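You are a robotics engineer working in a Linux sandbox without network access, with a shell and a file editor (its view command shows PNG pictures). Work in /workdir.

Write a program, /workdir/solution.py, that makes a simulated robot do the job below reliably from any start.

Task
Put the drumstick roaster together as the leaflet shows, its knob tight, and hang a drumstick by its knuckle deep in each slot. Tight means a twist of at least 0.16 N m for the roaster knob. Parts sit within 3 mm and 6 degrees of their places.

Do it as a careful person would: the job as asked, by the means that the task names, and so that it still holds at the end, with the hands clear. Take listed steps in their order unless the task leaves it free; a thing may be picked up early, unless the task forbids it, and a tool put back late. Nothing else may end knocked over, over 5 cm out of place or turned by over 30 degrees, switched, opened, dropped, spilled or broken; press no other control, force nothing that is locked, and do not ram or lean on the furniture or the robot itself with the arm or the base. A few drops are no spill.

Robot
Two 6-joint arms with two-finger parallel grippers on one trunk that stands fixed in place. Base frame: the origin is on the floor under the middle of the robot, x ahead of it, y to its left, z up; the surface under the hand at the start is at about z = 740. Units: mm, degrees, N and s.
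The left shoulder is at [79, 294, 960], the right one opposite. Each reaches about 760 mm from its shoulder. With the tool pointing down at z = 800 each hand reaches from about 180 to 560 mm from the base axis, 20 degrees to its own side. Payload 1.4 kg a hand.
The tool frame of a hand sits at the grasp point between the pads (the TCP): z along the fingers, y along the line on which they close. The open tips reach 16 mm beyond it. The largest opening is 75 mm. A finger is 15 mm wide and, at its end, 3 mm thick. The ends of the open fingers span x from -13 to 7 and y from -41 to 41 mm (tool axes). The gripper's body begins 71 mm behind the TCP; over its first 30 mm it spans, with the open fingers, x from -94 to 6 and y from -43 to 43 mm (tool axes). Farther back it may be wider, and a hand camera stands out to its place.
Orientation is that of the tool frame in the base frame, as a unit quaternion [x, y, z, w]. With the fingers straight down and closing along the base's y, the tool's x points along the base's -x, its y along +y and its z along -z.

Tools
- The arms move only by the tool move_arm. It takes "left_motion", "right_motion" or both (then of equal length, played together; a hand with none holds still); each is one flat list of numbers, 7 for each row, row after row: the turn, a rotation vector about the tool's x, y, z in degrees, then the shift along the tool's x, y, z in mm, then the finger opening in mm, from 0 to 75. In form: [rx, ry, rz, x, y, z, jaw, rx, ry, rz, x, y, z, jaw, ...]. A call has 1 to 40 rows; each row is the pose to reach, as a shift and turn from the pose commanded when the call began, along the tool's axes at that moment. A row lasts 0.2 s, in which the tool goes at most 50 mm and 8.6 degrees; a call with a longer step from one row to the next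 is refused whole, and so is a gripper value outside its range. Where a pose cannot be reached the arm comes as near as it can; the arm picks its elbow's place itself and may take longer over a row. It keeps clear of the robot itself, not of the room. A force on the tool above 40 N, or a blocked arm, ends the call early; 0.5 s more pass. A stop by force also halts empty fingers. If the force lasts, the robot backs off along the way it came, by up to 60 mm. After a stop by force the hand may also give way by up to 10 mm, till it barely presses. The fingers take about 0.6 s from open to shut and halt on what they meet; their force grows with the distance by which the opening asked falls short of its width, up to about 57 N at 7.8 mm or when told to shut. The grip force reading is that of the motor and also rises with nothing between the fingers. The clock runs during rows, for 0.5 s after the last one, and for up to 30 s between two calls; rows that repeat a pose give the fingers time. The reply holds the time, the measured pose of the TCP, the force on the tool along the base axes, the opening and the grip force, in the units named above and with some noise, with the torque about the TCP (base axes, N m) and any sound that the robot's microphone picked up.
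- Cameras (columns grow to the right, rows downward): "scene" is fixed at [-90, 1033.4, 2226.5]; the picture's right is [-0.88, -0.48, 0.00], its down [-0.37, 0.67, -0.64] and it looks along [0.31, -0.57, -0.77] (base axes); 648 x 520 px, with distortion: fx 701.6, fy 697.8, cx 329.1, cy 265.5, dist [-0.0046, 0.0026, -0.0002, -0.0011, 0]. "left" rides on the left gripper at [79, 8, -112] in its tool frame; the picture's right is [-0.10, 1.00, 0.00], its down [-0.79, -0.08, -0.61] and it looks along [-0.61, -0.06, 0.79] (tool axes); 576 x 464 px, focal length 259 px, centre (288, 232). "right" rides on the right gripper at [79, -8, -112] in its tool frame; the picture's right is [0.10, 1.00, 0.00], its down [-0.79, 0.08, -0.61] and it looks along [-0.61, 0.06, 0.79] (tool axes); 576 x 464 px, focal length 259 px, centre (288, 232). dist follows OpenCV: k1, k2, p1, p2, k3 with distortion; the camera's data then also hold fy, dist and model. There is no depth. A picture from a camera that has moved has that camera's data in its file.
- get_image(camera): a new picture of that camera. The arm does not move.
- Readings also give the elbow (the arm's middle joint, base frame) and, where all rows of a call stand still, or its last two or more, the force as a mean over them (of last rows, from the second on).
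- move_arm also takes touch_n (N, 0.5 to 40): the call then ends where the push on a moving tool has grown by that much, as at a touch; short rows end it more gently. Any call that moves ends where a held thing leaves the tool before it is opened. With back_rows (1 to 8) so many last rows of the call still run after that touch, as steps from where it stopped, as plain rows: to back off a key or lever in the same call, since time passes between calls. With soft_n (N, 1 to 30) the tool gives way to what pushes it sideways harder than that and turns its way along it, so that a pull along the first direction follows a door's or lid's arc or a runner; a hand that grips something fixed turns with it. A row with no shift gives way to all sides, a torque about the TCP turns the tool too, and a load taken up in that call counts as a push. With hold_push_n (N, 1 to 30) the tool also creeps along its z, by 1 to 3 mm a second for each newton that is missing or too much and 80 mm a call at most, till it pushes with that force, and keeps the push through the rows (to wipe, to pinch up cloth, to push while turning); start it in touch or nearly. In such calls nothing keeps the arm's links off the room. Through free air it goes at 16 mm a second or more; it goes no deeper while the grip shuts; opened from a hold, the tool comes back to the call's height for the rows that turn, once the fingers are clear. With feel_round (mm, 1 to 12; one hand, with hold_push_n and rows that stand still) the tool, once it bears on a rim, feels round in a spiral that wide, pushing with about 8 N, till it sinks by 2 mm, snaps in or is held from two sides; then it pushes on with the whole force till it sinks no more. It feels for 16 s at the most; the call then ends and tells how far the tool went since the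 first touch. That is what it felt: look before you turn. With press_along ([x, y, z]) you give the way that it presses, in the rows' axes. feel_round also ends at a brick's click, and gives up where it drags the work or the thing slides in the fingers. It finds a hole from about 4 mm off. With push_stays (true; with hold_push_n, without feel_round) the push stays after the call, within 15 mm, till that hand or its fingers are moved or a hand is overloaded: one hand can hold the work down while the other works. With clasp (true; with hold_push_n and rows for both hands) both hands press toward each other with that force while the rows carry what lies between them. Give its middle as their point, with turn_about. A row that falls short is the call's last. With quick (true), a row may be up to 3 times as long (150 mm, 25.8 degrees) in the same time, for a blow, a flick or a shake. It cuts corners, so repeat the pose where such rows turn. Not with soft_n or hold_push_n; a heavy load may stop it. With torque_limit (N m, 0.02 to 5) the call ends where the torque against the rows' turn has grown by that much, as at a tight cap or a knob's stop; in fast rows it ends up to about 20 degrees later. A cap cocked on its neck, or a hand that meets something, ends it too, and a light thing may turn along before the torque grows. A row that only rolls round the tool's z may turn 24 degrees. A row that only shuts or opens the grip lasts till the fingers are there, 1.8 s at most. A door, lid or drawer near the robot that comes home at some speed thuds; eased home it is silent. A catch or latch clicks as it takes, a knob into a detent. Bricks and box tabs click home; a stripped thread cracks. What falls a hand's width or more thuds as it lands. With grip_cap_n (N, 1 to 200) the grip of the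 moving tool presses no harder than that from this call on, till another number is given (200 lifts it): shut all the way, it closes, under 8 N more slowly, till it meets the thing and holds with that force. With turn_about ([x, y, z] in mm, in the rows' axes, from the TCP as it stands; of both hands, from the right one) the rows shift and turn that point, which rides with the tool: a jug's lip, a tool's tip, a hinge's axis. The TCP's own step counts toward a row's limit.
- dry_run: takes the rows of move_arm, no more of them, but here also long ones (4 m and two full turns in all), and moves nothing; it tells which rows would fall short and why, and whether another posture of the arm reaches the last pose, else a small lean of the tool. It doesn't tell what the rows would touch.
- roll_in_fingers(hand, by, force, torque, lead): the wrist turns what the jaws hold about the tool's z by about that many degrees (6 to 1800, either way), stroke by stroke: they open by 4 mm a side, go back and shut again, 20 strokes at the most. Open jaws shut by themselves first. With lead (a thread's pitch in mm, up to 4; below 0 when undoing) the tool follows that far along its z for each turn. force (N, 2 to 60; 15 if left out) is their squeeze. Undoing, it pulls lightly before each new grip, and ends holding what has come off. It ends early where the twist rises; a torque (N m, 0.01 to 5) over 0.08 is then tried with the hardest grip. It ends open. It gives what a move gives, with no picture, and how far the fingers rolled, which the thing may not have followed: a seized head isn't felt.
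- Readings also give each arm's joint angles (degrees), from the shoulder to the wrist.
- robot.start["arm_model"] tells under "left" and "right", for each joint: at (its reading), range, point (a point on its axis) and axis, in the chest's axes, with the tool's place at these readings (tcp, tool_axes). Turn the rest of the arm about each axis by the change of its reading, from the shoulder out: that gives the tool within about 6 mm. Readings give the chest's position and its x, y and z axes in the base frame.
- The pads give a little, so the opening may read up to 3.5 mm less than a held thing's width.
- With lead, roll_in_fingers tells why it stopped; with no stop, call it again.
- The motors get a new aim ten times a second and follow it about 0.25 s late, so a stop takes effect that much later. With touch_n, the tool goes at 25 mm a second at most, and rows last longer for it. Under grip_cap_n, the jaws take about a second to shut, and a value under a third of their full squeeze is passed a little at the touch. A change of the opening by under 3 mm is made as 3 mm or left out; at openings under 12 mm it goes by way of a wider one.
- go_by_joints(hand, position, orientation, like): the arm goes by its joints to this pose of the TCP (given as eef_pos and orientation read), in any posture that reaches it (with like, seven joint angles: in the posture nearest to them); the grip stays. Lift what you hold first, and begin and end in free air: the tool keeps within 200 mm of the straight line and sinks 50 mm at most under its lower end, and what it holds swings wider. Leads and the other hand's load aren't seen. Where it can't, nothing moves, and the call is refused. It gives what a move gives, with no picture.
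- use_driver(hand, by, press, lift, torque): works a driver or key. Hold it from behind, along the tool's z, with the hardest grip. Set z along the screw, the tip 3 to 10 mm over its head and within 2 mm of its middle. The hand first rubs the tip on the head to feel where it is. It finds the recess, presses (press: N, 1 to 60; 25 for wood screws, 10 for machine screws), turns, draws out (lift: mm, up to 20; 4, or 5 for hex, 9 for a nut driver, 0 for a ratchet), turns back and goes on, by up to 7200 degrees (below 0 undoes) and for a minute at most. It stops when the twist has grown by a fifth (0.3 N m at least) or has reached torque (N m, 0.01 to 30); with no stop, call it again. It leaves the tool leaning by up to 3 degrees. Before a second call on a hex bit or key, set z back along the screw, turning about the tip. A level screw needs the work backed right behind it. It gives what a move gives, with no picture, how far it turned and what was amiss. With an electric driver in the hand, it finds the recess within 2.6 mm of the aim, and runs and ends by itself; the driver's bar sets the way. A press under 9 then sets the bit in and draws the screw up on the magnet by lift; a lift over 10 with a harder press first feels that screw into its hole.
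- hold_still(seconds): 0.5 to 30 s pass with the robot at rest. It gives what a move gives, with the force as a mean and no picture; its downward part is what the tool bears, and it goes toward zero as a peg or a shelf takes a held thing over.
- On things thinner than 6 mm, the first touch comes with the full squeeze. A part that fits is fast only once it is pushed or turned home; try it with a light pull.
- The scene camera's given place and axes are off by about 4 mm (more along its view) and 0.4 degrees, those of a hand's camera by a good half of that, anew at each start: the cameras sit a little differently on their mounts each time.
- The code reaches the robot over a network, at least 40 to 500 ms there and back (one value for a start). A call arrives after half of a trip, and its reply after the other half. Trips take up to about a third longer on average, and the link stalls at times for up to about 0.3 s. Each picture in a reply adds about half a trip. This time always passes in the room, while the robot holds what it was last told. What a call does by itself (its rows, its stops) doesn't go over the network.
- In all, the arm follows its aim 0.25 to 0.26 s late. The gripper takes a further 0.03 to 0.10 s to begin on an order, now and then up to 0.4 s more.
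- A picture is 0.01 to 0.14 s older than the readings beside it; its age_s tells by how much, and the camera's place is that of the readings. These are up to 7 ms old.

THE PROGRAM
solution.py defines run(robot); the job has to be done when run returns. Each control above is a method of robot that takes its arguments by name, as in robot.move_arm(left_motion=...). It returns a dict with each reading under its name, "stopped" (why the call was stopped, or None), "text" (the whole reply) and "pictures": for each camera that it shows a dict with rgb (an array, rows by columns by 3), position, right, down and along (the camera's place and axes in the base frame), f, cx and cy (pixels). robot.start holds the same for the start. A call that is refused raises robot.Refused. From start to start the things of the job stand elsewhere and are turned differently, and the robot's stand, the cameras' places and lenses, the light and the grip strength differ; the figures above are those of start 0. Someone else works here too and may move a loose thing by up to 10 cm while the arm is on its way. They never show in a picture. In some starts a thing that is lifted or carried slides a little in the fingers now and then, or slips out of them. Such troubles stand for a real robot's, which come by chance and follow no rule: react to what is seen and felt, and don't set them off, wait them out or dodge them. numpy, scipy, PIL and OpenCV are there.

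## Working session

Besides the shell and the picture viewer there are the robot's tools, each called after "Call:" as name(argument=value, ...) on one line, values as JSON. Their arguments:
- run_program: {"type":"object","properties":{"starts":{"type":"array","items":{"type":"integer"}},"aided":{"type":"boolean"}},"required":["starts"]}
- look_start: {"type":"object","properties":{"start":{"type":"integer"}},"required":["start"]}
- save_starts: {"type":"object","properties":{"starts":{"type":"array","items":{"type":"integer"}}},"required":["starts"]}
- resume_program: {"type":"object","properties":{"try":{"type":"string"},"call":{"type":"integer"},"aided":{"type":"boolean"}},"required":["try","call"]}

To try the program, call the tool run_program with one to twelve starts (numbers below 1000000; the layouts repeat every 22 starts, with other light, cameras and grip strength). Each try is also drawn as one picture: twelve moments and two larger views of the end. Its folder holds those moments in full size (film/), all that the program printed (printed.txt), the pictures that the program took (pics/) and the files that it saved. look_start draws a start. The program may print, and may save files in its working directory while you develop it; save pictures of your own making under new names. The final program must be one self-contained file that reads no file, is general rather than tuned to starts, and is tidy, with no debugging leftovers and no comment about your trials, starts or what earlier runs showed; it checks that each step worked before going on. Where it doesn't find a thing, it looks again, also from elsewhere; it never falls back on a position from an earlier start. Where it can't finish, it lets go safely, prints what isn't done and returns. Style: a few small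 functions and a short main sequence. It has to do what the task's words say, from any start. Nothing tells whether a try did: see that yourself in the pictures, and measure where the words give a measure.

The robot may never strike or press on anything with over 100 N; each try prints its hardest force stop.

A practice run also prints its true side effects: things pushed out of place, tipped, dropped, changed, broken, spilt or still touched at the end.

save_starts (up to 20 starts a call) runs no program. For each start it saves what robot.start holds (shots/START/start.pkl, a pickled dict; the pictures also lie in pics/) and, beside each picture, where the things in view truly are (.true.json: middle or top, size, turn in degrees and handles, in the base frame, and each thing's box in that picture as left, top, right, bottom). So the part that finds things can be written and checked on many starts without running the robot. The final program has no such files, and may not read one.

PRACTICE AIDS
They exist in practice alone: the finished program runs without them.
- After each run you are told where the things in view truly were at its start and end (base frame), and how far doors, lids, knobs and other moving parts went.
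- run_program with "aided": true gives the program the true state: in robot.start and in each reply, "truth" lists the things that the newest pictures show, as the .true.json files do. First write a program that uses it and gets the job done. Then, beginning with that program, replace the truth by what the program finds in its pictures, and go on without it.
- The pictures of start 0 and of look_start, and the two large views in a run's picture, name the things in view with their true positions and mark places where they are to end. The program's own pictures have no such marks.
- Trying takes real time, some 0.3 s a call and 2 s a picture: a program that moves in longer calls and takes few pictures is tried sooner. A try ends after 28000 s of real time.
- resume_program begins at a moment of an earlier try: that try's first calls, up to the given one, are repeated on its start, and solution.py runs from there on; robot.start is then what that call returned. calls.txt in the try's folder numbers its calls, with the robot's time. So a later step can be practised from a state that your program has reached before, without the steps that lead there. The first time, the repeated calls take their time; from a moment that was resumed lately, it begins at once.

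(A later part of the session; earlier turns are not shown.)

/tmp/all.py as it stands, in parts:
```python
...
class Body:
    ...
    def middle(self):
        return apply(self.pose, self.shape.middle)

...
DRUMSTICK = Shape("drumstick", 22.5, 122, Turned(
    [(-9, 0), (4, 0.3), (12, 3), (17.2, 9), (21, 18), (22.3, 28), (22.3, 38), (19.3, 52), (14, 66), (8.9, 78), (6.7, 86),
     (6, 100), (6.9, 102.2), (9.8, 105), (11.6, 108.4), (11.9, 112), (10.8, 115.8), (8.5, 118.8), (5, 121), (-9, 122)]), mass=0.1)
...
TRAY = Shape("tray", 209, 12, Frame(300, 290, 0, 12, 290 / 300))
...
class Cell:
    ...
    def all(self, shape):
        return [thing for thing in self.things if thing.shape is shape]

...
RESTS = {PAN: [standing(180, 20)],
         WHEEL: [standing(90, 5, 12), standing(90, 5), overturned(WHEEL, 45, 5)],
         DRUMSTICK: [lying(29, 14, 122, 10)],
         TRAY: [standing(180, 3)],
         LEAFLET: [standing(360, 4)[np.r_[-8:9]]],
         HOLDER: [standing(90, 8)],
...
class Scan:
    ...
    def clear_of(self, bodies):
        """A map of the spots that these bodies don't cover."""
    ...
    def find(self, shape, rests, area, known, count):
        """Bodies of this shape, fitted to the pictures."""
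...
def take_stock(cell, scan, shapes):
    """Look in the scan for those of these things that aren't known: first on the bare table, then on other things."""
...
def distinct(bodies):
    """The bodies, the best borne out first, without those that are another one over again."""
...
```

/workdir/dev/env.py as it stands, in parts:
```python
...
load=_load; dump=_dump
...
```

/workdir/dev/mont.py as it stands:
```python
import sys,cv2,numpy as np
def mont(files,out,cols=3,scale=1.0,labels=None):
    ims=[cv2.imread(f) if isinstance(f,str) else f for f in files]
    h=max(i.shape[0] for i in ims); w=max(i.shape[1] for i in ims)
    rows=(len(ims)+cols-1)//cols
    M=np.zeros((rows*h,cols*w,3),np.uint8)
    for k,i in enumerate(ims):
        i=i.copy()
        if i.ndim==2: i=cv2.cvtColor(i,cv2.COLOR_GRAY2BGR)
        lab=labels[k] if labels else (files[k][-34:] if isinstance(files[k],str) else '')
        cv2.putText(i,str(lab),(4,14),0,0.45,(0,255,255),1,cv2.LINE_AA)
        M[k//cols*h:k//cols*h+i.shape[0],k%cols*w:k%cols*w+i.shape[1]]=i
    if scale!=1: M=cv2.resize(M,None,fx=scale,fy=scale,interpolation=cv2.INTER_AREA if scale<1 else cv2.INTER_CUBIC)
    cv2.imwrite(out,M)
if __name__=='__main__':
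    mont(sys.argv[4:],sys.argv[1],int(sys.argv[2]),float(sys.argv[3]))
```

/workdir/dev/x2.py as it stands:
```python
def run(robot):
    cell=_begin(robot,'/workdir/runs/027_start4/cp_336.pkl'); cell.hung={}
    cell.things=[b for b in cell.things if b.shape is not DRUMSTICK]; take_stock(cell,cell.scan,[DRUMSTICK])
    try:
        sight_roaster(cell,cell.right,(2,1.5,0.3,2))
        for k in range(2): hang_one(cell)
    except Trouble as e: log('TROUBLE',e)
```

```bash
cd /workdir/dev; python - <<'E'
from env import *
cell=load('/workdir/runs/029_start4/cp_382.pkl')[0]
print([(b.middle.round().tolist(),round(float(b.support),2)) for b in cell.all(DRUMSTICK)])
cell=load('/workdir/runs/027_start4/cp_336.pkl')[0]
cell.things=[b for b in cell.things if b.shape is not DRUMSTICK]; sc=cell.scan
area=sc.clear_of([b for b in cell.things if b.shape is not TRAY])
F=distinct(sc.find(DRUMSTICK,RESTS[DRUMSTICK][0],area,cell.things,17)); print([(b.middle.round().tolist(),round(float(b.support),2)) for b in F])
take_stock(cell,sc,[DRUMSTICK]); print([(b.middle.round().tolist(),round(float(b.support),2)) for b in cell.all(DRUMSTICK)])
E
```

```text
[([673.0, 202.0, 762.0], 0.59), ([469.0, -107.0, 860.0], 0.58), ([584.0, 327.0, 762.0], 0.56), ([647.0, 339.0, 764.0], 0.52), ([538.0, 182.0, 763.0], 0.51), ([608.0, 188.0, 762.0], 0.42)]
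[([673.0, 202.0, 762.0], 0.59), ([520.0, 322.0, 763.0], 0.58), ([584.0, 327.0, 762.0], 0.56), ([647.0, 339.0, 764.0], 0.52), ([538.0, 182.0, 763.0], 0.51), ([608.0, 188.0, 762.0], 0.42), ([447.0, 308.0, 762.0], 0.23), ([470.0, 170.0, 762.0], 0.18)]
[([673.0, 203.0, 762.0], 0.58), ([520.0, 322.0, 763.0], 0.58), ([584.0, 327.0, 762.0], 0.56), ([647.0, 339.0, 764.0], 0.52), ([538.0, 182.0, 763.0], 0.51), ([608.0, 188.0, 762.0], 0.43)]
```

```bash
cd /workdir; ls; wc -l src/*.py dev/*.py; cat dev/build.sh; cat dev/tail.py
```

```text
__pycache__
dev
pics
runs
shots
solution.py
src
start0
viz
   109 src/a_base.py
   172 src/b_shapes.py
    67 src/c_parts.py
    99 src/d_kin.py
   195 src/e_view.py
   123 src/f_fit.py
   138 src/g_arm.py
   108 src/h_cell.py
   237 src/i_find.py
   102 src/j_grip.py
   101 src/k_handle.py
    80 src/l_build.py
   133 src/m_knob.py
   155 src/n_hang.py
    80 dev/ba.py
    50 dev/ba2.py
    21 dev/dims.py
    49 dev/dry.py
    55 dev/env.py
    43 dev/fitkin.py
    33 dev/kin.py
    42 dev/lib.py
    14 dev/ml.py
    16 dev/mont.py
    37 dev/old.py
    10 dev/sn.py
    17 dev/t1.py
     3 dev/t10.py
    15 dev/t11.py
    30 dev/t12.py
    16 dev/t13.py
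    32 dev/t14.py
    12 dev/t15.py
    18 dev/t16.py
    18 dev/t17.py
    13 dev/t18.py
     9 dev/t19.py
    10 dev/t2.py
    10 dev/t20.py
    12 dev/t21.py
    15 dev/t22.py
     6 dev/t23.py
    13 dev/t24.py
    23 dev/t25.py
    10 dev/t26.py
    13 dev/t27.py
     9 dev/t28.py
     7 dev/t29.py
     7 dev/t3.py
     9 dev/t30.py
    11 dev/t31.py
    11 dev/t32.py
    12 dev/t33.py
     6 dev/t34.py
    14 dev/t35.py
    17 dev/t4.py
    26 dev/t5.py
    12 dev/t6.py
    15 dev/t7.py
    32 dev/t8.py
     5 dev/t9.py
    13 dev/tab.py
    80 dev/tail.py
     5 dev/x1.py
     7 dev/x2.py
  2862 total
#!/bin/bash
# build.sh experiment.py : source parts + dev tail + experiment
cd /workdir; cat src/*.py dev/tail.py $1 > solution.py; python -m py_compile solution.py && wc -l solution.py

# ======== dev tail
import pickle as _pk, sys as _sys, time as _time, os as _os, io as _io, traceback as _tb
np.set_printoptions(precision=2,suppress=True,linewidth=190)
_G=globals()
class _P(_pk.Pickler):
    def persistent_id(s,o):
        if isinstance(o,_Rec): return ('robot',)
        if isinstance(o,(Shape,Body)):
            for k,v in _G.items():
                if v is o and k.isupper(): return ('g',k)
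        if isinstance(o,type) and _G.get(o.__name__) is o and o.__module__==Arm.__module__: return ('g',o.__name__)
    def reducer_override(s,o):
        t=type(o)
        if t.__module__==Arm.__module__ and _G.get(t.__name__) is t:
            d=dict(o.__dict__)
            if t is View: d.pop('logs',0); d.pop('field',0)
            if t is Shape: d['templates']={}
            if t is Scan: d['maps']={}
            if t is Outline or t is Prism or t is Turned: pass
            return (object.__new__,(t,),d)
        return NotImplemented
def _dump(o,f):
    with open(f,'wb') as h: _P(h).dump(o)
def _load(f,robot=None):
    class U(_pk.Unpickler):
        def persistent_load(s,i): return robot if i[0]=='robot' else _G[i[1]]
    return U(open(f,'rb')).load()
class _Rec:
    def __init__(s,robot):
        s.r=robot; s.start=robot.start; s.Refused=robot.Refused; s.n=0; s.last=robot.start; s.t=robot.start.get('time',0); s.truth=robot.start.get('truth'); s.f=open('rec.pkl','wb'); _pk.dump(('start',{},dict(robot.start)),s.f)
    def __getattr__(s,name):
        def call(**k):
            r=getattr(s.r,name)(**k); s.n+=1; s.last=r; s.t=r.get('time',s.t); s.truth=r.get('truth') or s.truth
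            _pk.dump((name,k,dict(r)),s.f); s.f.flush()
            if 'sound' in r['text'] or 'heard' in r['text']: log('SOUND',[l for l in r['text'].split('\n') if 'sound' in l or 'heard' in l])
            return r
        return call
_LOG=None; _R=None
def log(*a):
    global _LOG
    if _LOG is None: _LOG=open('log.txt','w')
    print(f'[{_R.n} {_R.t:.0f}s {_time.process_time():.0f}c]' if _R else '',*[round(float(x),2) if isinstance(x,(float,np.floating)) else x for x in a],file=_LOG,flush=True)
def checkpoint(cell,tag):
    _dump((cell,tag,_R.n),f'cp_{_R.n}.pkl'); log('CHECKPOINT',tag,'call',_R.n)
def _begin(robot,cp=None):
    global _R
    _R=_Rec(robot)
    if cp:
        cell,tag,_R.n=_load(cp,_R)
        for a in cell.arms:
            if 'load' not in a.__dict__: a.load=0; a.droop=DROOP
        return cell
    return Cell(_R)
def draw(view,bodies,around=None,size=None,out=420,scenery=(),fitted=True,plain=False):
    keep=view.pose
    if fitted and hasattr(view,'fitted'): view.pose=view.fitted
    b=bodies[0]; c=view.project(b.middle if around is None else np.array(around,float)); r=size or b.shape.reach*1.1
    r=r*view.focal/max(20,((b.middle if around is None else around)-view.eye)@view.pose[:3,2]); k=out/(2*r)
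    M=np.array([[-k,0,out/2+k*c[0]],[0,-k,out/2+k*c[1]]])
    im=cv2.warpAffine(view.rgb[:,:,::-1].copy(),M,(out,out),flags=cv2.INTER_CUBIC); im=(255*(im/255.)**0.6).astype(np.uint8)
    for b in ([] if plain else bodies):
        t=Trace(view,b,[*scenery,*bodies],3)
        for p,s in zip(t.pixels,t.support()):
            q=M@np.r_[p,1]; cv2.circle(im,(int(q[0]*16),int(q[1]*16)),16,(0,255,255) if s>0.35 else (255,0,255),-1,cv2.LINE_AA,4)
    view.pose=keep
    return im
def snap(tag,views,bodies,cell,around=None,size=None,but=()):
    if _R is None: return
    _os.makedirs('snap',exist_ok=True); name=f'snap/{_R.n:04d}_{tag}'
    cv2.imwrite(name+'.jpg',np.hstack([draw(v,bodies,around,size or max(50,bodies[0].shape.reach*1.2),360,cell.scenery(*bodies,*but)) for v in views]))
    _dump((views,bodies,cell.scenery(*bodies,*but)),name+'.pkl')
def tell(*bodies):
    if _R is None or not _R.truth: return
    out=[]
    for b in bodies:
        c=[t for t in _R.truth if t['name'].endswith(b.shape.name) or (b.shape is TRAY and t['name']=='sheet pan')]
        if c:
            t=min(c,key=lambda t:norm(b.middle-t['centre'])); out.append(f"{b.shape.name[-5:]} {t['centre']} err {b.middle-t['centre']} tilt {t['tilt']}/{tilt(b.pose):.1f} yaw {t['yaw']:.0f}/{heading(b.pose[:,0]):.0f}")
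    log('      true:',' | '.join(out))
```

```bash
cd /workdir; cat src/a_base.py src/b_shapes.py src/c_parts.py src/d_kin.py
```

```text
"""Put the drumstick roaster together and hang a drumstick in each of its slots.

The arms first calibrate themselves on their own pictures. Parts are then found
by fitting their shapes to the edges in the pictures of the hand cameras.
Units: mm, degrees, N. A pose is a 4 x 4 matrix in the base frame.
"""
import contextlib
import functools
import itertools

import cv2
import numpy as np
from scipy.linalg import block_diag
from scipy.ndimage import gaussian_filter1d, maximum_filter
from scipy.sparse import coo_matrix
from scipy.sparse.csgraph import connected_components, dijkstra
from scipy.spatial import ConvexHull
from scipy.spatial.transform import Rotation

TABLE = 740.0
UP = np.array([0.0, 0.0, 1.0])
RAD = np.pi / 180
CROSS = np.cross(np.eye(3), np.eye(3)[:, None]).reshape(3, 9)
norm = np.linalg.norm


class Trouble(Exception):
    """A step did not work."""


# ---------------------------------------------------------------- geometry

def turn(vector):
    """The matrices of rotation vectors."""
    cross = cross_matrix(np.asarray(vector, float) * RAD)
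    angle = norm(vector, axis=-1)[..., None, None] / 180
    return np.eye(3) + np.sinc(angle) * cross + 0.5 * np.sinc(angle / 2) ** 2 * cross @ cross


def spin(angle):
    return turn(np.multiply.outer(angle, UP))


def turn_vector(matrix):
    return Rotation.from_matrix(matrix[..., :3, :3]).as_rotvec() / RAD


def pose(place=(0, 0, 0), axes=np.eye(3)):
    matrix = np.zeros(np.broadcast_shapes(np.shape(place)[:-1], np.shape(axes)[:-2]) + (4, 4))
    matrix[..., :3, :3], matrix[..., :3, 3], matrix[..., 3, 3] = axes, place, 1
    return matrix


def inverse(matrix):
    return np.linalg.inv(matrix)


def apply(matrix, points):
    shift = matrix[..., None, :3, 3] if matrix.ndim > 2 else matrix[:3, 3]
    return np.asarray(points, float) @ matrix[..., :3, :3].swapaxes(-1, -2) + shift


def moved(matrix, shift=(0, 0, 0), rotation=(0, 0, 0)):
    """The pose shifted, and turned about its own origin, along the base axes."""
    return pose(matrix[..., :3, 3] + shift, turn(rotation) @ matrix[..., :3, :3])


def difference(first, second):
    """The shift and turn that `moved` needs to bring the first pose to the second."""
    return np.r_[second[:3, 3] - first[:3, 3], turn_vector(second[:3, :3] @ first[:3, :3].T)]


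def between(first, second, shares):
    """The poses at these shares of the straight way from one pose to another."""
    steps = np.multiply.outer(shares, difference(first, second))
    return moved(first, steps[..., :3], steps[..., 3:])


def unit(vectors):
    return vectors / np.maximum(norm(vectors, axis=-1, keepdims=True), 1e-9)


def heading(vector):
    return np.arctan2(vector[1], vector[0]) / RAD


def level(angle):
    """The level unit vector with this heading."""
    angle = np.asarray(angle) * RAD
    return np.stack([np.cos(angle), np.sin(angle), 0 * angle], -1)


def wrap(angle, period=360):
    return (angle + period / 2) % period - period / 2


def tilt(matrix):
    return np.arccos(np.clip(matrix[2, 2], -1, 1)) / RAD


def aim(pitch, yaw, roll=0):
    """Tool axes: fingers down, raised by `pitch` toward the heading `yaw`, rolled about them."""
    return spin(yaw) @ turn(np.multiply.outer(180 - pitch, (0, 1, 0))) @ spin(roll)


def cross_matrix(vectors):
    return (vectors @ CROSS).reshape(vectors.shape + (3,))


# ---------------------------------------------------------------- shapes

class Outline:
    """A closed polygon with a table of signed distances."""
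    CELL = 0.25

    def __init__(self, corners):
        self.corners = np.array(corners, float)
        self.low = self.corners.min(0) - 12
        self.last = ((self.corners.max(0) + 12 - self.low) / self.CELL).astype(int)
        mask = np.zeros(self.last[::-1] + 1, np.uint8)
        cv2.fillPoly(mask, [np.int32((self.corners - self.low) / self.CELL * 16)], 1, shift=4)
        outside, inside = (cv2.distanceTransform(m, cv2.DIST_L2, 0) for m in (1 - mask, mask))
        self.table = (outside - np.maximum(inside - 1, 0)) * self.CELL
        self.sides = np.roll(self.corners, -1, 0) - self.corners
        self.sharp = (unit(self.sides) * unit(np.roll(self.sides, 1, 0))).sum(1) < 0.85

    def distance(self, flat):
        cells = (flat - self.low) / self.CELL
        near = np.clip(cells, 0, self.last)
        index = (near + 0.5).astype(int)
        value, beyond = self.table[index[:, 1], index[:, 0]], norm(cells - near, axis=1) * self.CELL
        return np.where(beyond > 0, np.hypot(value, beyond), value)


def line_samples(start, end, spacing):
    count = max(1, round(norm(end - start) / spacing))
    points = start + np.outer((np.arange(count) + 0.5) / count, end - start)
    return np.hstack([points, np.tile(unit(end - start), (count, 1))])


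class Turned(Outline):
    """A solid of revolution about z; its outline is given as (radius, z)."""

    def solid_distance(self, points):
        return self.distance(np.c_[np.hypot(points[:, 0], points[:, 1]), points[:, 2]])

    def edges(self, eye, spacing):
        """Rows of point and direction: the rims, and the outline as seen from the eye."""
        for (radius, z), sharp, *sides in zip(self.corners, self.sharp, np.roll(self.sides, 1, 0), self.sides):
            out = level(np.linspace(0, 360, max(10, int(6.3 * radius / spacing)), endpoint=False))
            before, after = (side[1] * (out @ eye - radius) - side[0] * (eye[2] - z) for side in sides)
            out = out[(sharp | (before * after < 0)) & (radius > 0)]
            yield np.hstack([radius * out + z * UP, out[:, [1, 0, 2]] * (-1, 1, 0)])
        for start, side in zip(self.corners, self.sides):
            if abs(side[1]) < 1.5 or min(start[0], start[0] + side[0]) <= 0:
                continue
            cosine = (start[0] + (eye[2] - start[1]) * side[0] / side[1]) / max(norm(eye[:2]), 1e-6)
            for sign in (-1, 1) if abs(cosine) < 1 else ():
                out = level(heading(eye) + sign * np.arccos(cosine) / RAD)
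                yield line_samples(*(r * out + z * UP for r, z in (start, start + side)), spacing)


class Prism(Outline):
    """An outline in x and y, drawn out between two heights."""

    def __init__(self, corners, bottom, top):
        super().__init__(corners)
        self.bottom, self.top = bottom, top

    def solid_distance(self, points):
        flat = self.distance(points[:, :2])
        high = np.maximum(self.bottom - points[:, 2], points[:, 2] - self.top)
        return np.where((flat > 0) & (high > 0), np.hypot(flat, high), np.maximum(flat, high))

    def edges(self, eye, spacing):
        for start, side, sharp in zip(self.corners, self.sides, self.sharp):
            for z in (self.bottom, self.top):
                yield line_samples(np.r_[start, z], np.r_[start + side, z], spacing)
            if sharp and self.top - self.bottom > 6:
                yield line_samples(np.r_[start, self.bottom], np.r_[start, self.top], spacing)


class Frame(Prism):
    """Four walls round a square or oblong hole."""

    def __init__(self, outer, inner, bottom, top, ratio=1):
        super().__init__(square(outer, outer * ratio), bottom, top)
        self.hole = Prism(square(inner, inner * ratio), bottom, top)

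    def distance(self, flat):
        return np.maximum(super().distance(flat), -self.hole.distance(flat))

    def edges(self, eye, spacing):
        yield from super().edges(eye, spacing)
        yield from self.hole.edges(eye, spacing)


class Hull:
    """The convex hull of some corners; `lines` pairs the corners that edges join."""

    def __init__(self, corners, lines=()):
        self.corners, self.lines = np.array(corners, float), lines
        self.planes = np.unique(ConvexHull(self.corners).equations.round(4), axis=0)

    def solid_distance(self, points):
        return (points @ self.planes[:, :3].T + self.planes[:, 3]).max(1)

    def edges(self, eye, spacing):
        for first, second in self.lines:
            yield line_samples(self.corners[first], self.corners[second], spacing)


def square(size, depth=None, x=0):
    return np.array([(-1, -1), (1, -1), (1, 1), (-1, 1)]) * (size / 2, (depth or size) / 2) + (x, 0)


def block(low, high):
    return Hull(list(itertools.product(*zip(low, high))))


class Shape:
    """The solids of one thing, within a cylinder of this radius between two heights."""

    def __init__(self, name, radius, height, *solids, bottom=0, mass=0):
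        self.name, self.radius, self.height, self.solids, self.mass = name, radius, height, solids, mass
        self.middle, self.templates = UP * (height + bottom) / 2, {}
        self.reach = np.hypot(radius, (height - bottom) / 2)

    def distance(self, points):
        return np.min([solid.solid_distance(points) for solid in self.solids], axis=0)

    def skin(self):
        """Points all over the surface."""
        eyes = 1e4 * level(np.arange(0, 360, 45))
        points = np.vstack([e[:, :3] for eye in eyes for solid in self.solids for e in solid.edges(eye, 6)])
        return points[np.unique(np.floor(points / 7), axis=0, return_index=True)[1]]


class Body:
    """A shape at a pose."""

    def __init__(self, shape, where):
        self.shape, self.pose = shape, where
        self.support, self.shown, self.doubt = 0, 0, np.eye(6)

    @property
    def place(self):
        return self.pose[:3, 3]

    @property
    def middle(self):
        return apply(self.pose, self.shape.middle)

    def distance(self, points):
        return self.shape.distance((points - self.place) @ self.pose[:3, :3])

    def edges(self, eye, spacing):
        local = apply(inverse(self.pose), eye)
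        rows = np.vstack([e for solid in self.shape.solids for e in solid.edges(local, spacing)])
        return apply(self.pose, rows[:, :3]), rows[:, 3:] @ self.pose[:3, :3].T


def in_sight(points, eye, bodies):
    """Which points the eye sees past the bodies."""
    length = norm(eye - points, axis=1)
    rays, seen = unit(eye - points), np.ones(len(points), bool)
    for body in bodies:
        along = ((body.middle - points) * rays).sum(1)
        aside = norm(points + rays * np.clip(along, 0, length)[:, None] - body.middle, axis=1)
        live = np.flatnonzero(seen & (aside < body.shape.reach))
        gone = np.maximum(along[live] - body.shape.reach, 0.8)
        while len(live):
            gap = body.distance(points[live] + rays[live] * gone[:, None])
            seen[live[gap < -0.3]] = False
            gone = gone + np.maximum(gap, np.minimum(0.6 + 0.05 * gone, 2))
            more = (gap >= -0.3) & (gone < np.minimum(along[live] + body.shape.reach, length[live]))
            live, gone = live[more], gone[more]
    return seen


# ---------------------------------------------------------------- the things of the job

SLOTS = 8


def wheel_outline():
    half = [(59.7, 7.5), (81.3, 7.5), (86.2, 11.8), (84.1, 22.5)]
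    slot = [(x, -y) for x, y in half[::-1]] + half + [87 * level(22.5)[:2]]
    return np.vstack([np.array(slot) @ turn(UP * 45 * k)[:2, :2].T for k in range(8)])


PAN = Shape("roaster pan", 130, 36,
            Turned([(-9, 0), (98, 0), (105, 20), (100, 20), (93, 4), (-9, 4)]),
            Prism(square(24, 42, 116), 14, 19), Prism(square(24, 42, -116), 14, 19), Frame(27.2, 19.2, 4, 35))
POST = Shape("roaster post", 17, 181, Prism(square(14.85), 0, 164.2),
             Turned([(-9, 28.2), (17, 28.2), (17, 32), (-9, 32)]),
             Turned([(-9, 160), (3.4, 160), (3.4, 181), (-9, 181)]), mass=0.27)
CUP = Shape("smoke cup", 28, 32, Turned(
    [(11.5, 0), (28, 0), (28, 32), (24.9, 32), (24.9, 4), (14.9, 4), (14.9, 23.5), (11.5, 23.5)]), mass=0.12)
LID = Shape("smoke cup lid", 29, 21, Turned(
    [(11.5, 0), (24.6, 0), (24.6, 6.5), (29, 6.5), (29, 9), (17, 9), (17, 21), (11.5, 21)]), mass=0.06)
TUBE = Shape("spacer tube", 15.5, 70, Turned([(11.55, 0), (15.45, 0), (15.45, 70), (11.55, 70)]), mass=0.1)
WHEEL = Shape("slotted wheel", 87, 18, Prism(wheel_outline(), 0, 4), Frame(31.7, 16.3, 4, 18), mass=0.45)
KNOB = Shape("roaster knob", 19, 26, Turned(
    [(-9, 0), (12.7, 0), (12.7, 8.2), (18.6, 8.2), (18.7, 20), (14.5, 23.2), (9, 25.3), (4, 26), (-9, 26)]), mass=0.02)
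DRUMSTICK = Shape("drumstick", 22.5, 122, Turned(
    [(-9, 0), (4, 0.3), (12, 3), (17.2, 9), (21, 18), (22.3, 28), (22.3, 38), (19.3, 52), (14, 66), (8.9, 78), (6.7, 86),
     (6, 100), (6.9, 102.2), (9.8, 105), (11.6, 108.4), (11.9, 112), (10.8, 115.8), (8.5, 118.8), (5, 121), (-9, 122)]), mass=0.1)
HOLDER = Shape("post holder", 64, 38, Prism(square(90), 0, 8), Frame(42.7, 19.5, 8, 38))
REST = Shape("wheel rest", 57, 12, Turned([(-9, 0), (55, 0), (55, 11), (-9, 11)]))
TRAY = Shape("tray", 209, 12, Frame(300, 290, 0, 12, 290 / 300))
LEAFLET = Shape("leaflet", 225, 260, Hull(
    [(x, y, z) for y in (-200, 200) for x, z in ((-98, 0), (58, 260), (100, 0))], [(0, 1), (3, 4), (0, 3), (1, 4)]))
TRUNK = Body(Shape("trunk", 600, 900, block((-200, -500, 0), (150, 500, 170)), block((-200, -130, 0), (120, 130, 900))),
             pose(TABLE * UP))

# Cuts through a finger from its tip back: z, its thickness, and the x of its edge away from the camera.
FINGER = np.array([(14.1, 2.2, -6.8), (-0.4, 5.3, -17.9), (-15.9, 8.6, -28.5), (-34, 16.9, -39.2), (-51.4, 23.7, -52), (-66, 24, -85)])


def finger_corners(side, opening, cuts=FINGER):
    """For each cut: the finger's corners on its pad, then those on its back."""
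    return np.array([[(x, side * (opening / 2 + y), z) for y in (0, thick) for x in (6.45, far)] for z, thick, far in cuts])


def gripper(opening):
    fingers = [finger_corners(side, opening) for side in (1, -1)]
    return Shape("gripper", 130, 16, *[Hull(f[:3].reshape(-1, 3), [(2, 10), (1, 5), (5, 9)]) for f in fingers],
                 *[Hull(f[2:5].reshape(-1, 3), [(2, 6), (6, 10), (1, 5)]) for f in fingers],
                 *[Hull(f[4:].reshape(-1, 3)) for f in fingers],
                 block((-94, -50, -101), (9, 50, -60)), block((-80, -45, -200), (0, 45, -101)), bottom=-200)


def hand_balls(opening):
    """Rows of centre and radius that outline the hand with its camera, in the tool's frame."""
    heights = np.r_[15.5, 10:-70:-9]
    cuts = np.c_[heights, *[np.interp(-heights, -FINGER[:, 0], FINGER[:, k]) for k in (1, 2)]]
    corners = np.array([finger_corners(side, opening, cuts) for side in (1, -1)]).reshape(-1, 2, 3)
    fingers = np.linspace(corners[:, 0], corners[:, 1], 4).reshape(-1, 3)
    rail = np.array(list(itertools.product(np.linspace(-86, -2, 6), np.linspace(-40, 40, 5), (-75, -93), [8])))
    rest = [(-44, 0, -125, 36), (-44, 0, -165, 36), (85, 0, -120, 23), (15, 0, -135, 14), (35, 0, -130, 14), (55, 0, -125, 14)]
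    return np.vstack([np.c_[fingers, np.zeros(len(fingers))], rail, rest])


COARSE_HAND = np.array([(-5, 0, -12, 52), (-42, 0, -75, 75), (-44, 0, -150, 45), (75, 0, -120, 35), (20, 0, -130, 20)])


# ---------------------------------------------------------------- kinematics

# From each joint to the next and on to the TCP, with the upper arm upright and the rest stretched ahead.
LINKS = np.array([(20, 0, 0), (0, 0, 264), (245, 0, 60), (74, 0, 0), (0, 0, 0), (166.3, 0, -44)])
JOINT_AXES = [2, 1, 1, 1, 2, 0]
TOOL_AXES = np.array([(0, 0, 1), (0, 1, 0), (-1, 0, 0)])
LIMITS = np.array([(-120, 120), (-88, 118), (-69, 85), (-88, 88), (-88, 88), (-118, 118)])
LINK_MASSES = np.array([1.4, 1.0, 0.45, 0.4, 0.65])
# What makes an arm differ from its readings, as (mean, spread): the joints' zeros, their
# give per N m, their play under gravity, and the shift and turn of the camera on its mount.
ARM_ERRORS = np.array([(0, 1.5), (0, 0.5), (0, 0.5), (0, 2.5), (0, 2), (0, 3),
                       (0, 0.001), (0.05, 0.02), (0.05, 0.03), (0.45, 0.3), (0.7, 0.4), (0.5, 0.1),
                       (0, 0.001), (0, 0.02), (0, 0.02), (0.1, 0.05), (0.1, 0.1), (0.25, 0.15),
                       (0, 1.9), (0, 1.9), (0, 1.9), (0, 0.2), (0, 0.2), (0, 0.2)])
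SWING_PLAY = 0.13


def picture_pose(picture):
    axes = np.c_[picture["right"], picture["down"], picture["along"]]
    return pose(picture["position"], Rotation.from_matrix(axes).as_matrix())


def read_pose(reply, side):
    return pose(reply[side + "_eef_pos"], Rotation.from_quat(reply[side + "_orientation"]).as_matrix())


def joint_room(angles):
    """How far the joints are from the nearest limit; below zero where the pose is out of reach."""
    return np.minimum(angles - LIMITS[:, 0], LIMITS[:, 1] - angles).min(-1)


class Chain:
    """An arm's joints: where its readings put the tool, and where the tool truly is."""

    def __init__(self, start, side):
        chest = pose(start["chest position"], np.array(start["chest axes"]).T)
        first, second = apply(chest, start["arm_model"][side]["point"][:2])
        self.base = np.r_[first[:2], second[2]]
        self.mount = inverse(read_pose(start, side)) @ picture_pose(start["pictures"][side])
        self.errors, self.spreads = ARM_ERRORS.T.copy()
        self.expected, self.frame = self.errors.copy(), np.eye(4)

    def forward(self, angles):
        """The tool's pose, and a point and the direction of each joint's axis."""
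        axes, points, directions = np.eye(3), [self.base + 0 * angles[..., :3]], []
        for k, (link, axis) in enumerate(zip(LINKS, JOINT_AXES)):
            axes = axes @ turn(angles[..., k, None] * np.eye(3)[axis])
            directions.append(axes[..., axis])
            points.append(points[-1] + axes @ link)
        points, directions = np.stack(points, -2), np.stack(directions, -2) @ self.frame[:3, :3].T
        return self.frame @ pose(points[..., 6, :], axes @ TOOL_AXES), apply(self.frame, points[..., :6, :]), directions

    def as_read(self, angles):
        return inverse(self.frame) @ self.forward(angles)[0]

    def from_read(self, tool):
        return self.solve(self.frame @ tool)

    def solve(self, tool):
        """The joint angles for poses of the tool; beyond their limits where it is out of reach."""
        tool = inverse(self.frame) @ tool
        axes = tool[..., :3, :3] @ TOOL_AXES.T
        wrist = tool[..., :3, 3] - axes @ LINKS[5] - self.base
        swing = np.arctan2(wrist[..., 1], wrist[..., 0])
        rest = turn(-swing[..., None] / RAD * UP) @ axes
        pitch = np.arctan2(-rest[..., 2, 0], rest[..., 0, 0])
        out = np.hypot(wrist[..., 0], wrist[..., 1]) - LINKS[0, 0] - LINKS[3, 0] * np.cos(pitch)
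        up = wrist[..., 2] + LINKS[3, 0] * np.sin(pitch)
        upper, fore = norm(LINKS[1:3], axis=1)
        cosine = (out ** 2 + up ** 2 - upper ** 2 - fore ** 2) / (2 * upper * fore)
        fold = np.arccos(np.clip(cosine, -1, 1))
        shoulder = np.arctan2(out, up) - np.arctan2(fore * np.sin(fold), upper + fore * np.cos(fold))
        elbow = fold - np.arctan2(LINKS[2, 0], LINKS[2, 2])
        return np.stack([swing, shoulder, elbow, pitch - shoulder - elbow, np.arcsin(np.clip(rest[..., 1, 0], -1, 1)),
                         np.arctan2(-rest[..., 1, 2], rest[..., 1, 1])], -1) / RAD

    def slopes(self, angles, point):
        """How a point on the tool shifts, and the tool turns, with each joint."""
        _, points, axes = self.forward(angles)
        return np.hstack([np.cross(axes, point - points) * RAD, axes]).T

    def error_terms(self, angles, load):
        """What each joint's zero, give and play get multiplied by, with `load` kg in the hand."""
        tool, points, axes = self.forward(angles)
        centres = [points[1:3].mean(0), points[2:4].mean(0), points[4], apply(tool, (-44, 0, -131))]
        centres, masses = np.array(centres + [apply(tool, (-40, 0, -80)), tool[:3, 3]]), np.r_[LINK_MASSES, load]
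        carried = np.triu(np.ones((6, 6)), -1) * masses
        moments = carried @ centres - carried.sum(1)[:, None] * points
        torques = (np.cross(moments, -UP) * axes).sum(1) * 9.81e-3
        return np.array([np.ones(6), torques, np.tanh(torques / 0.05)])

    def bend(self, angles, load):
        """By how much the true joint angles exceed the read ones."""
        return (self.errors[:18].reshape(3, 6) * self.error_terms(angles, load)).sum(0)

    def camera(self, tool):
        return tool @ self.mount @ pose(self.errors[18:21], turn(self.errors[21:]))
```

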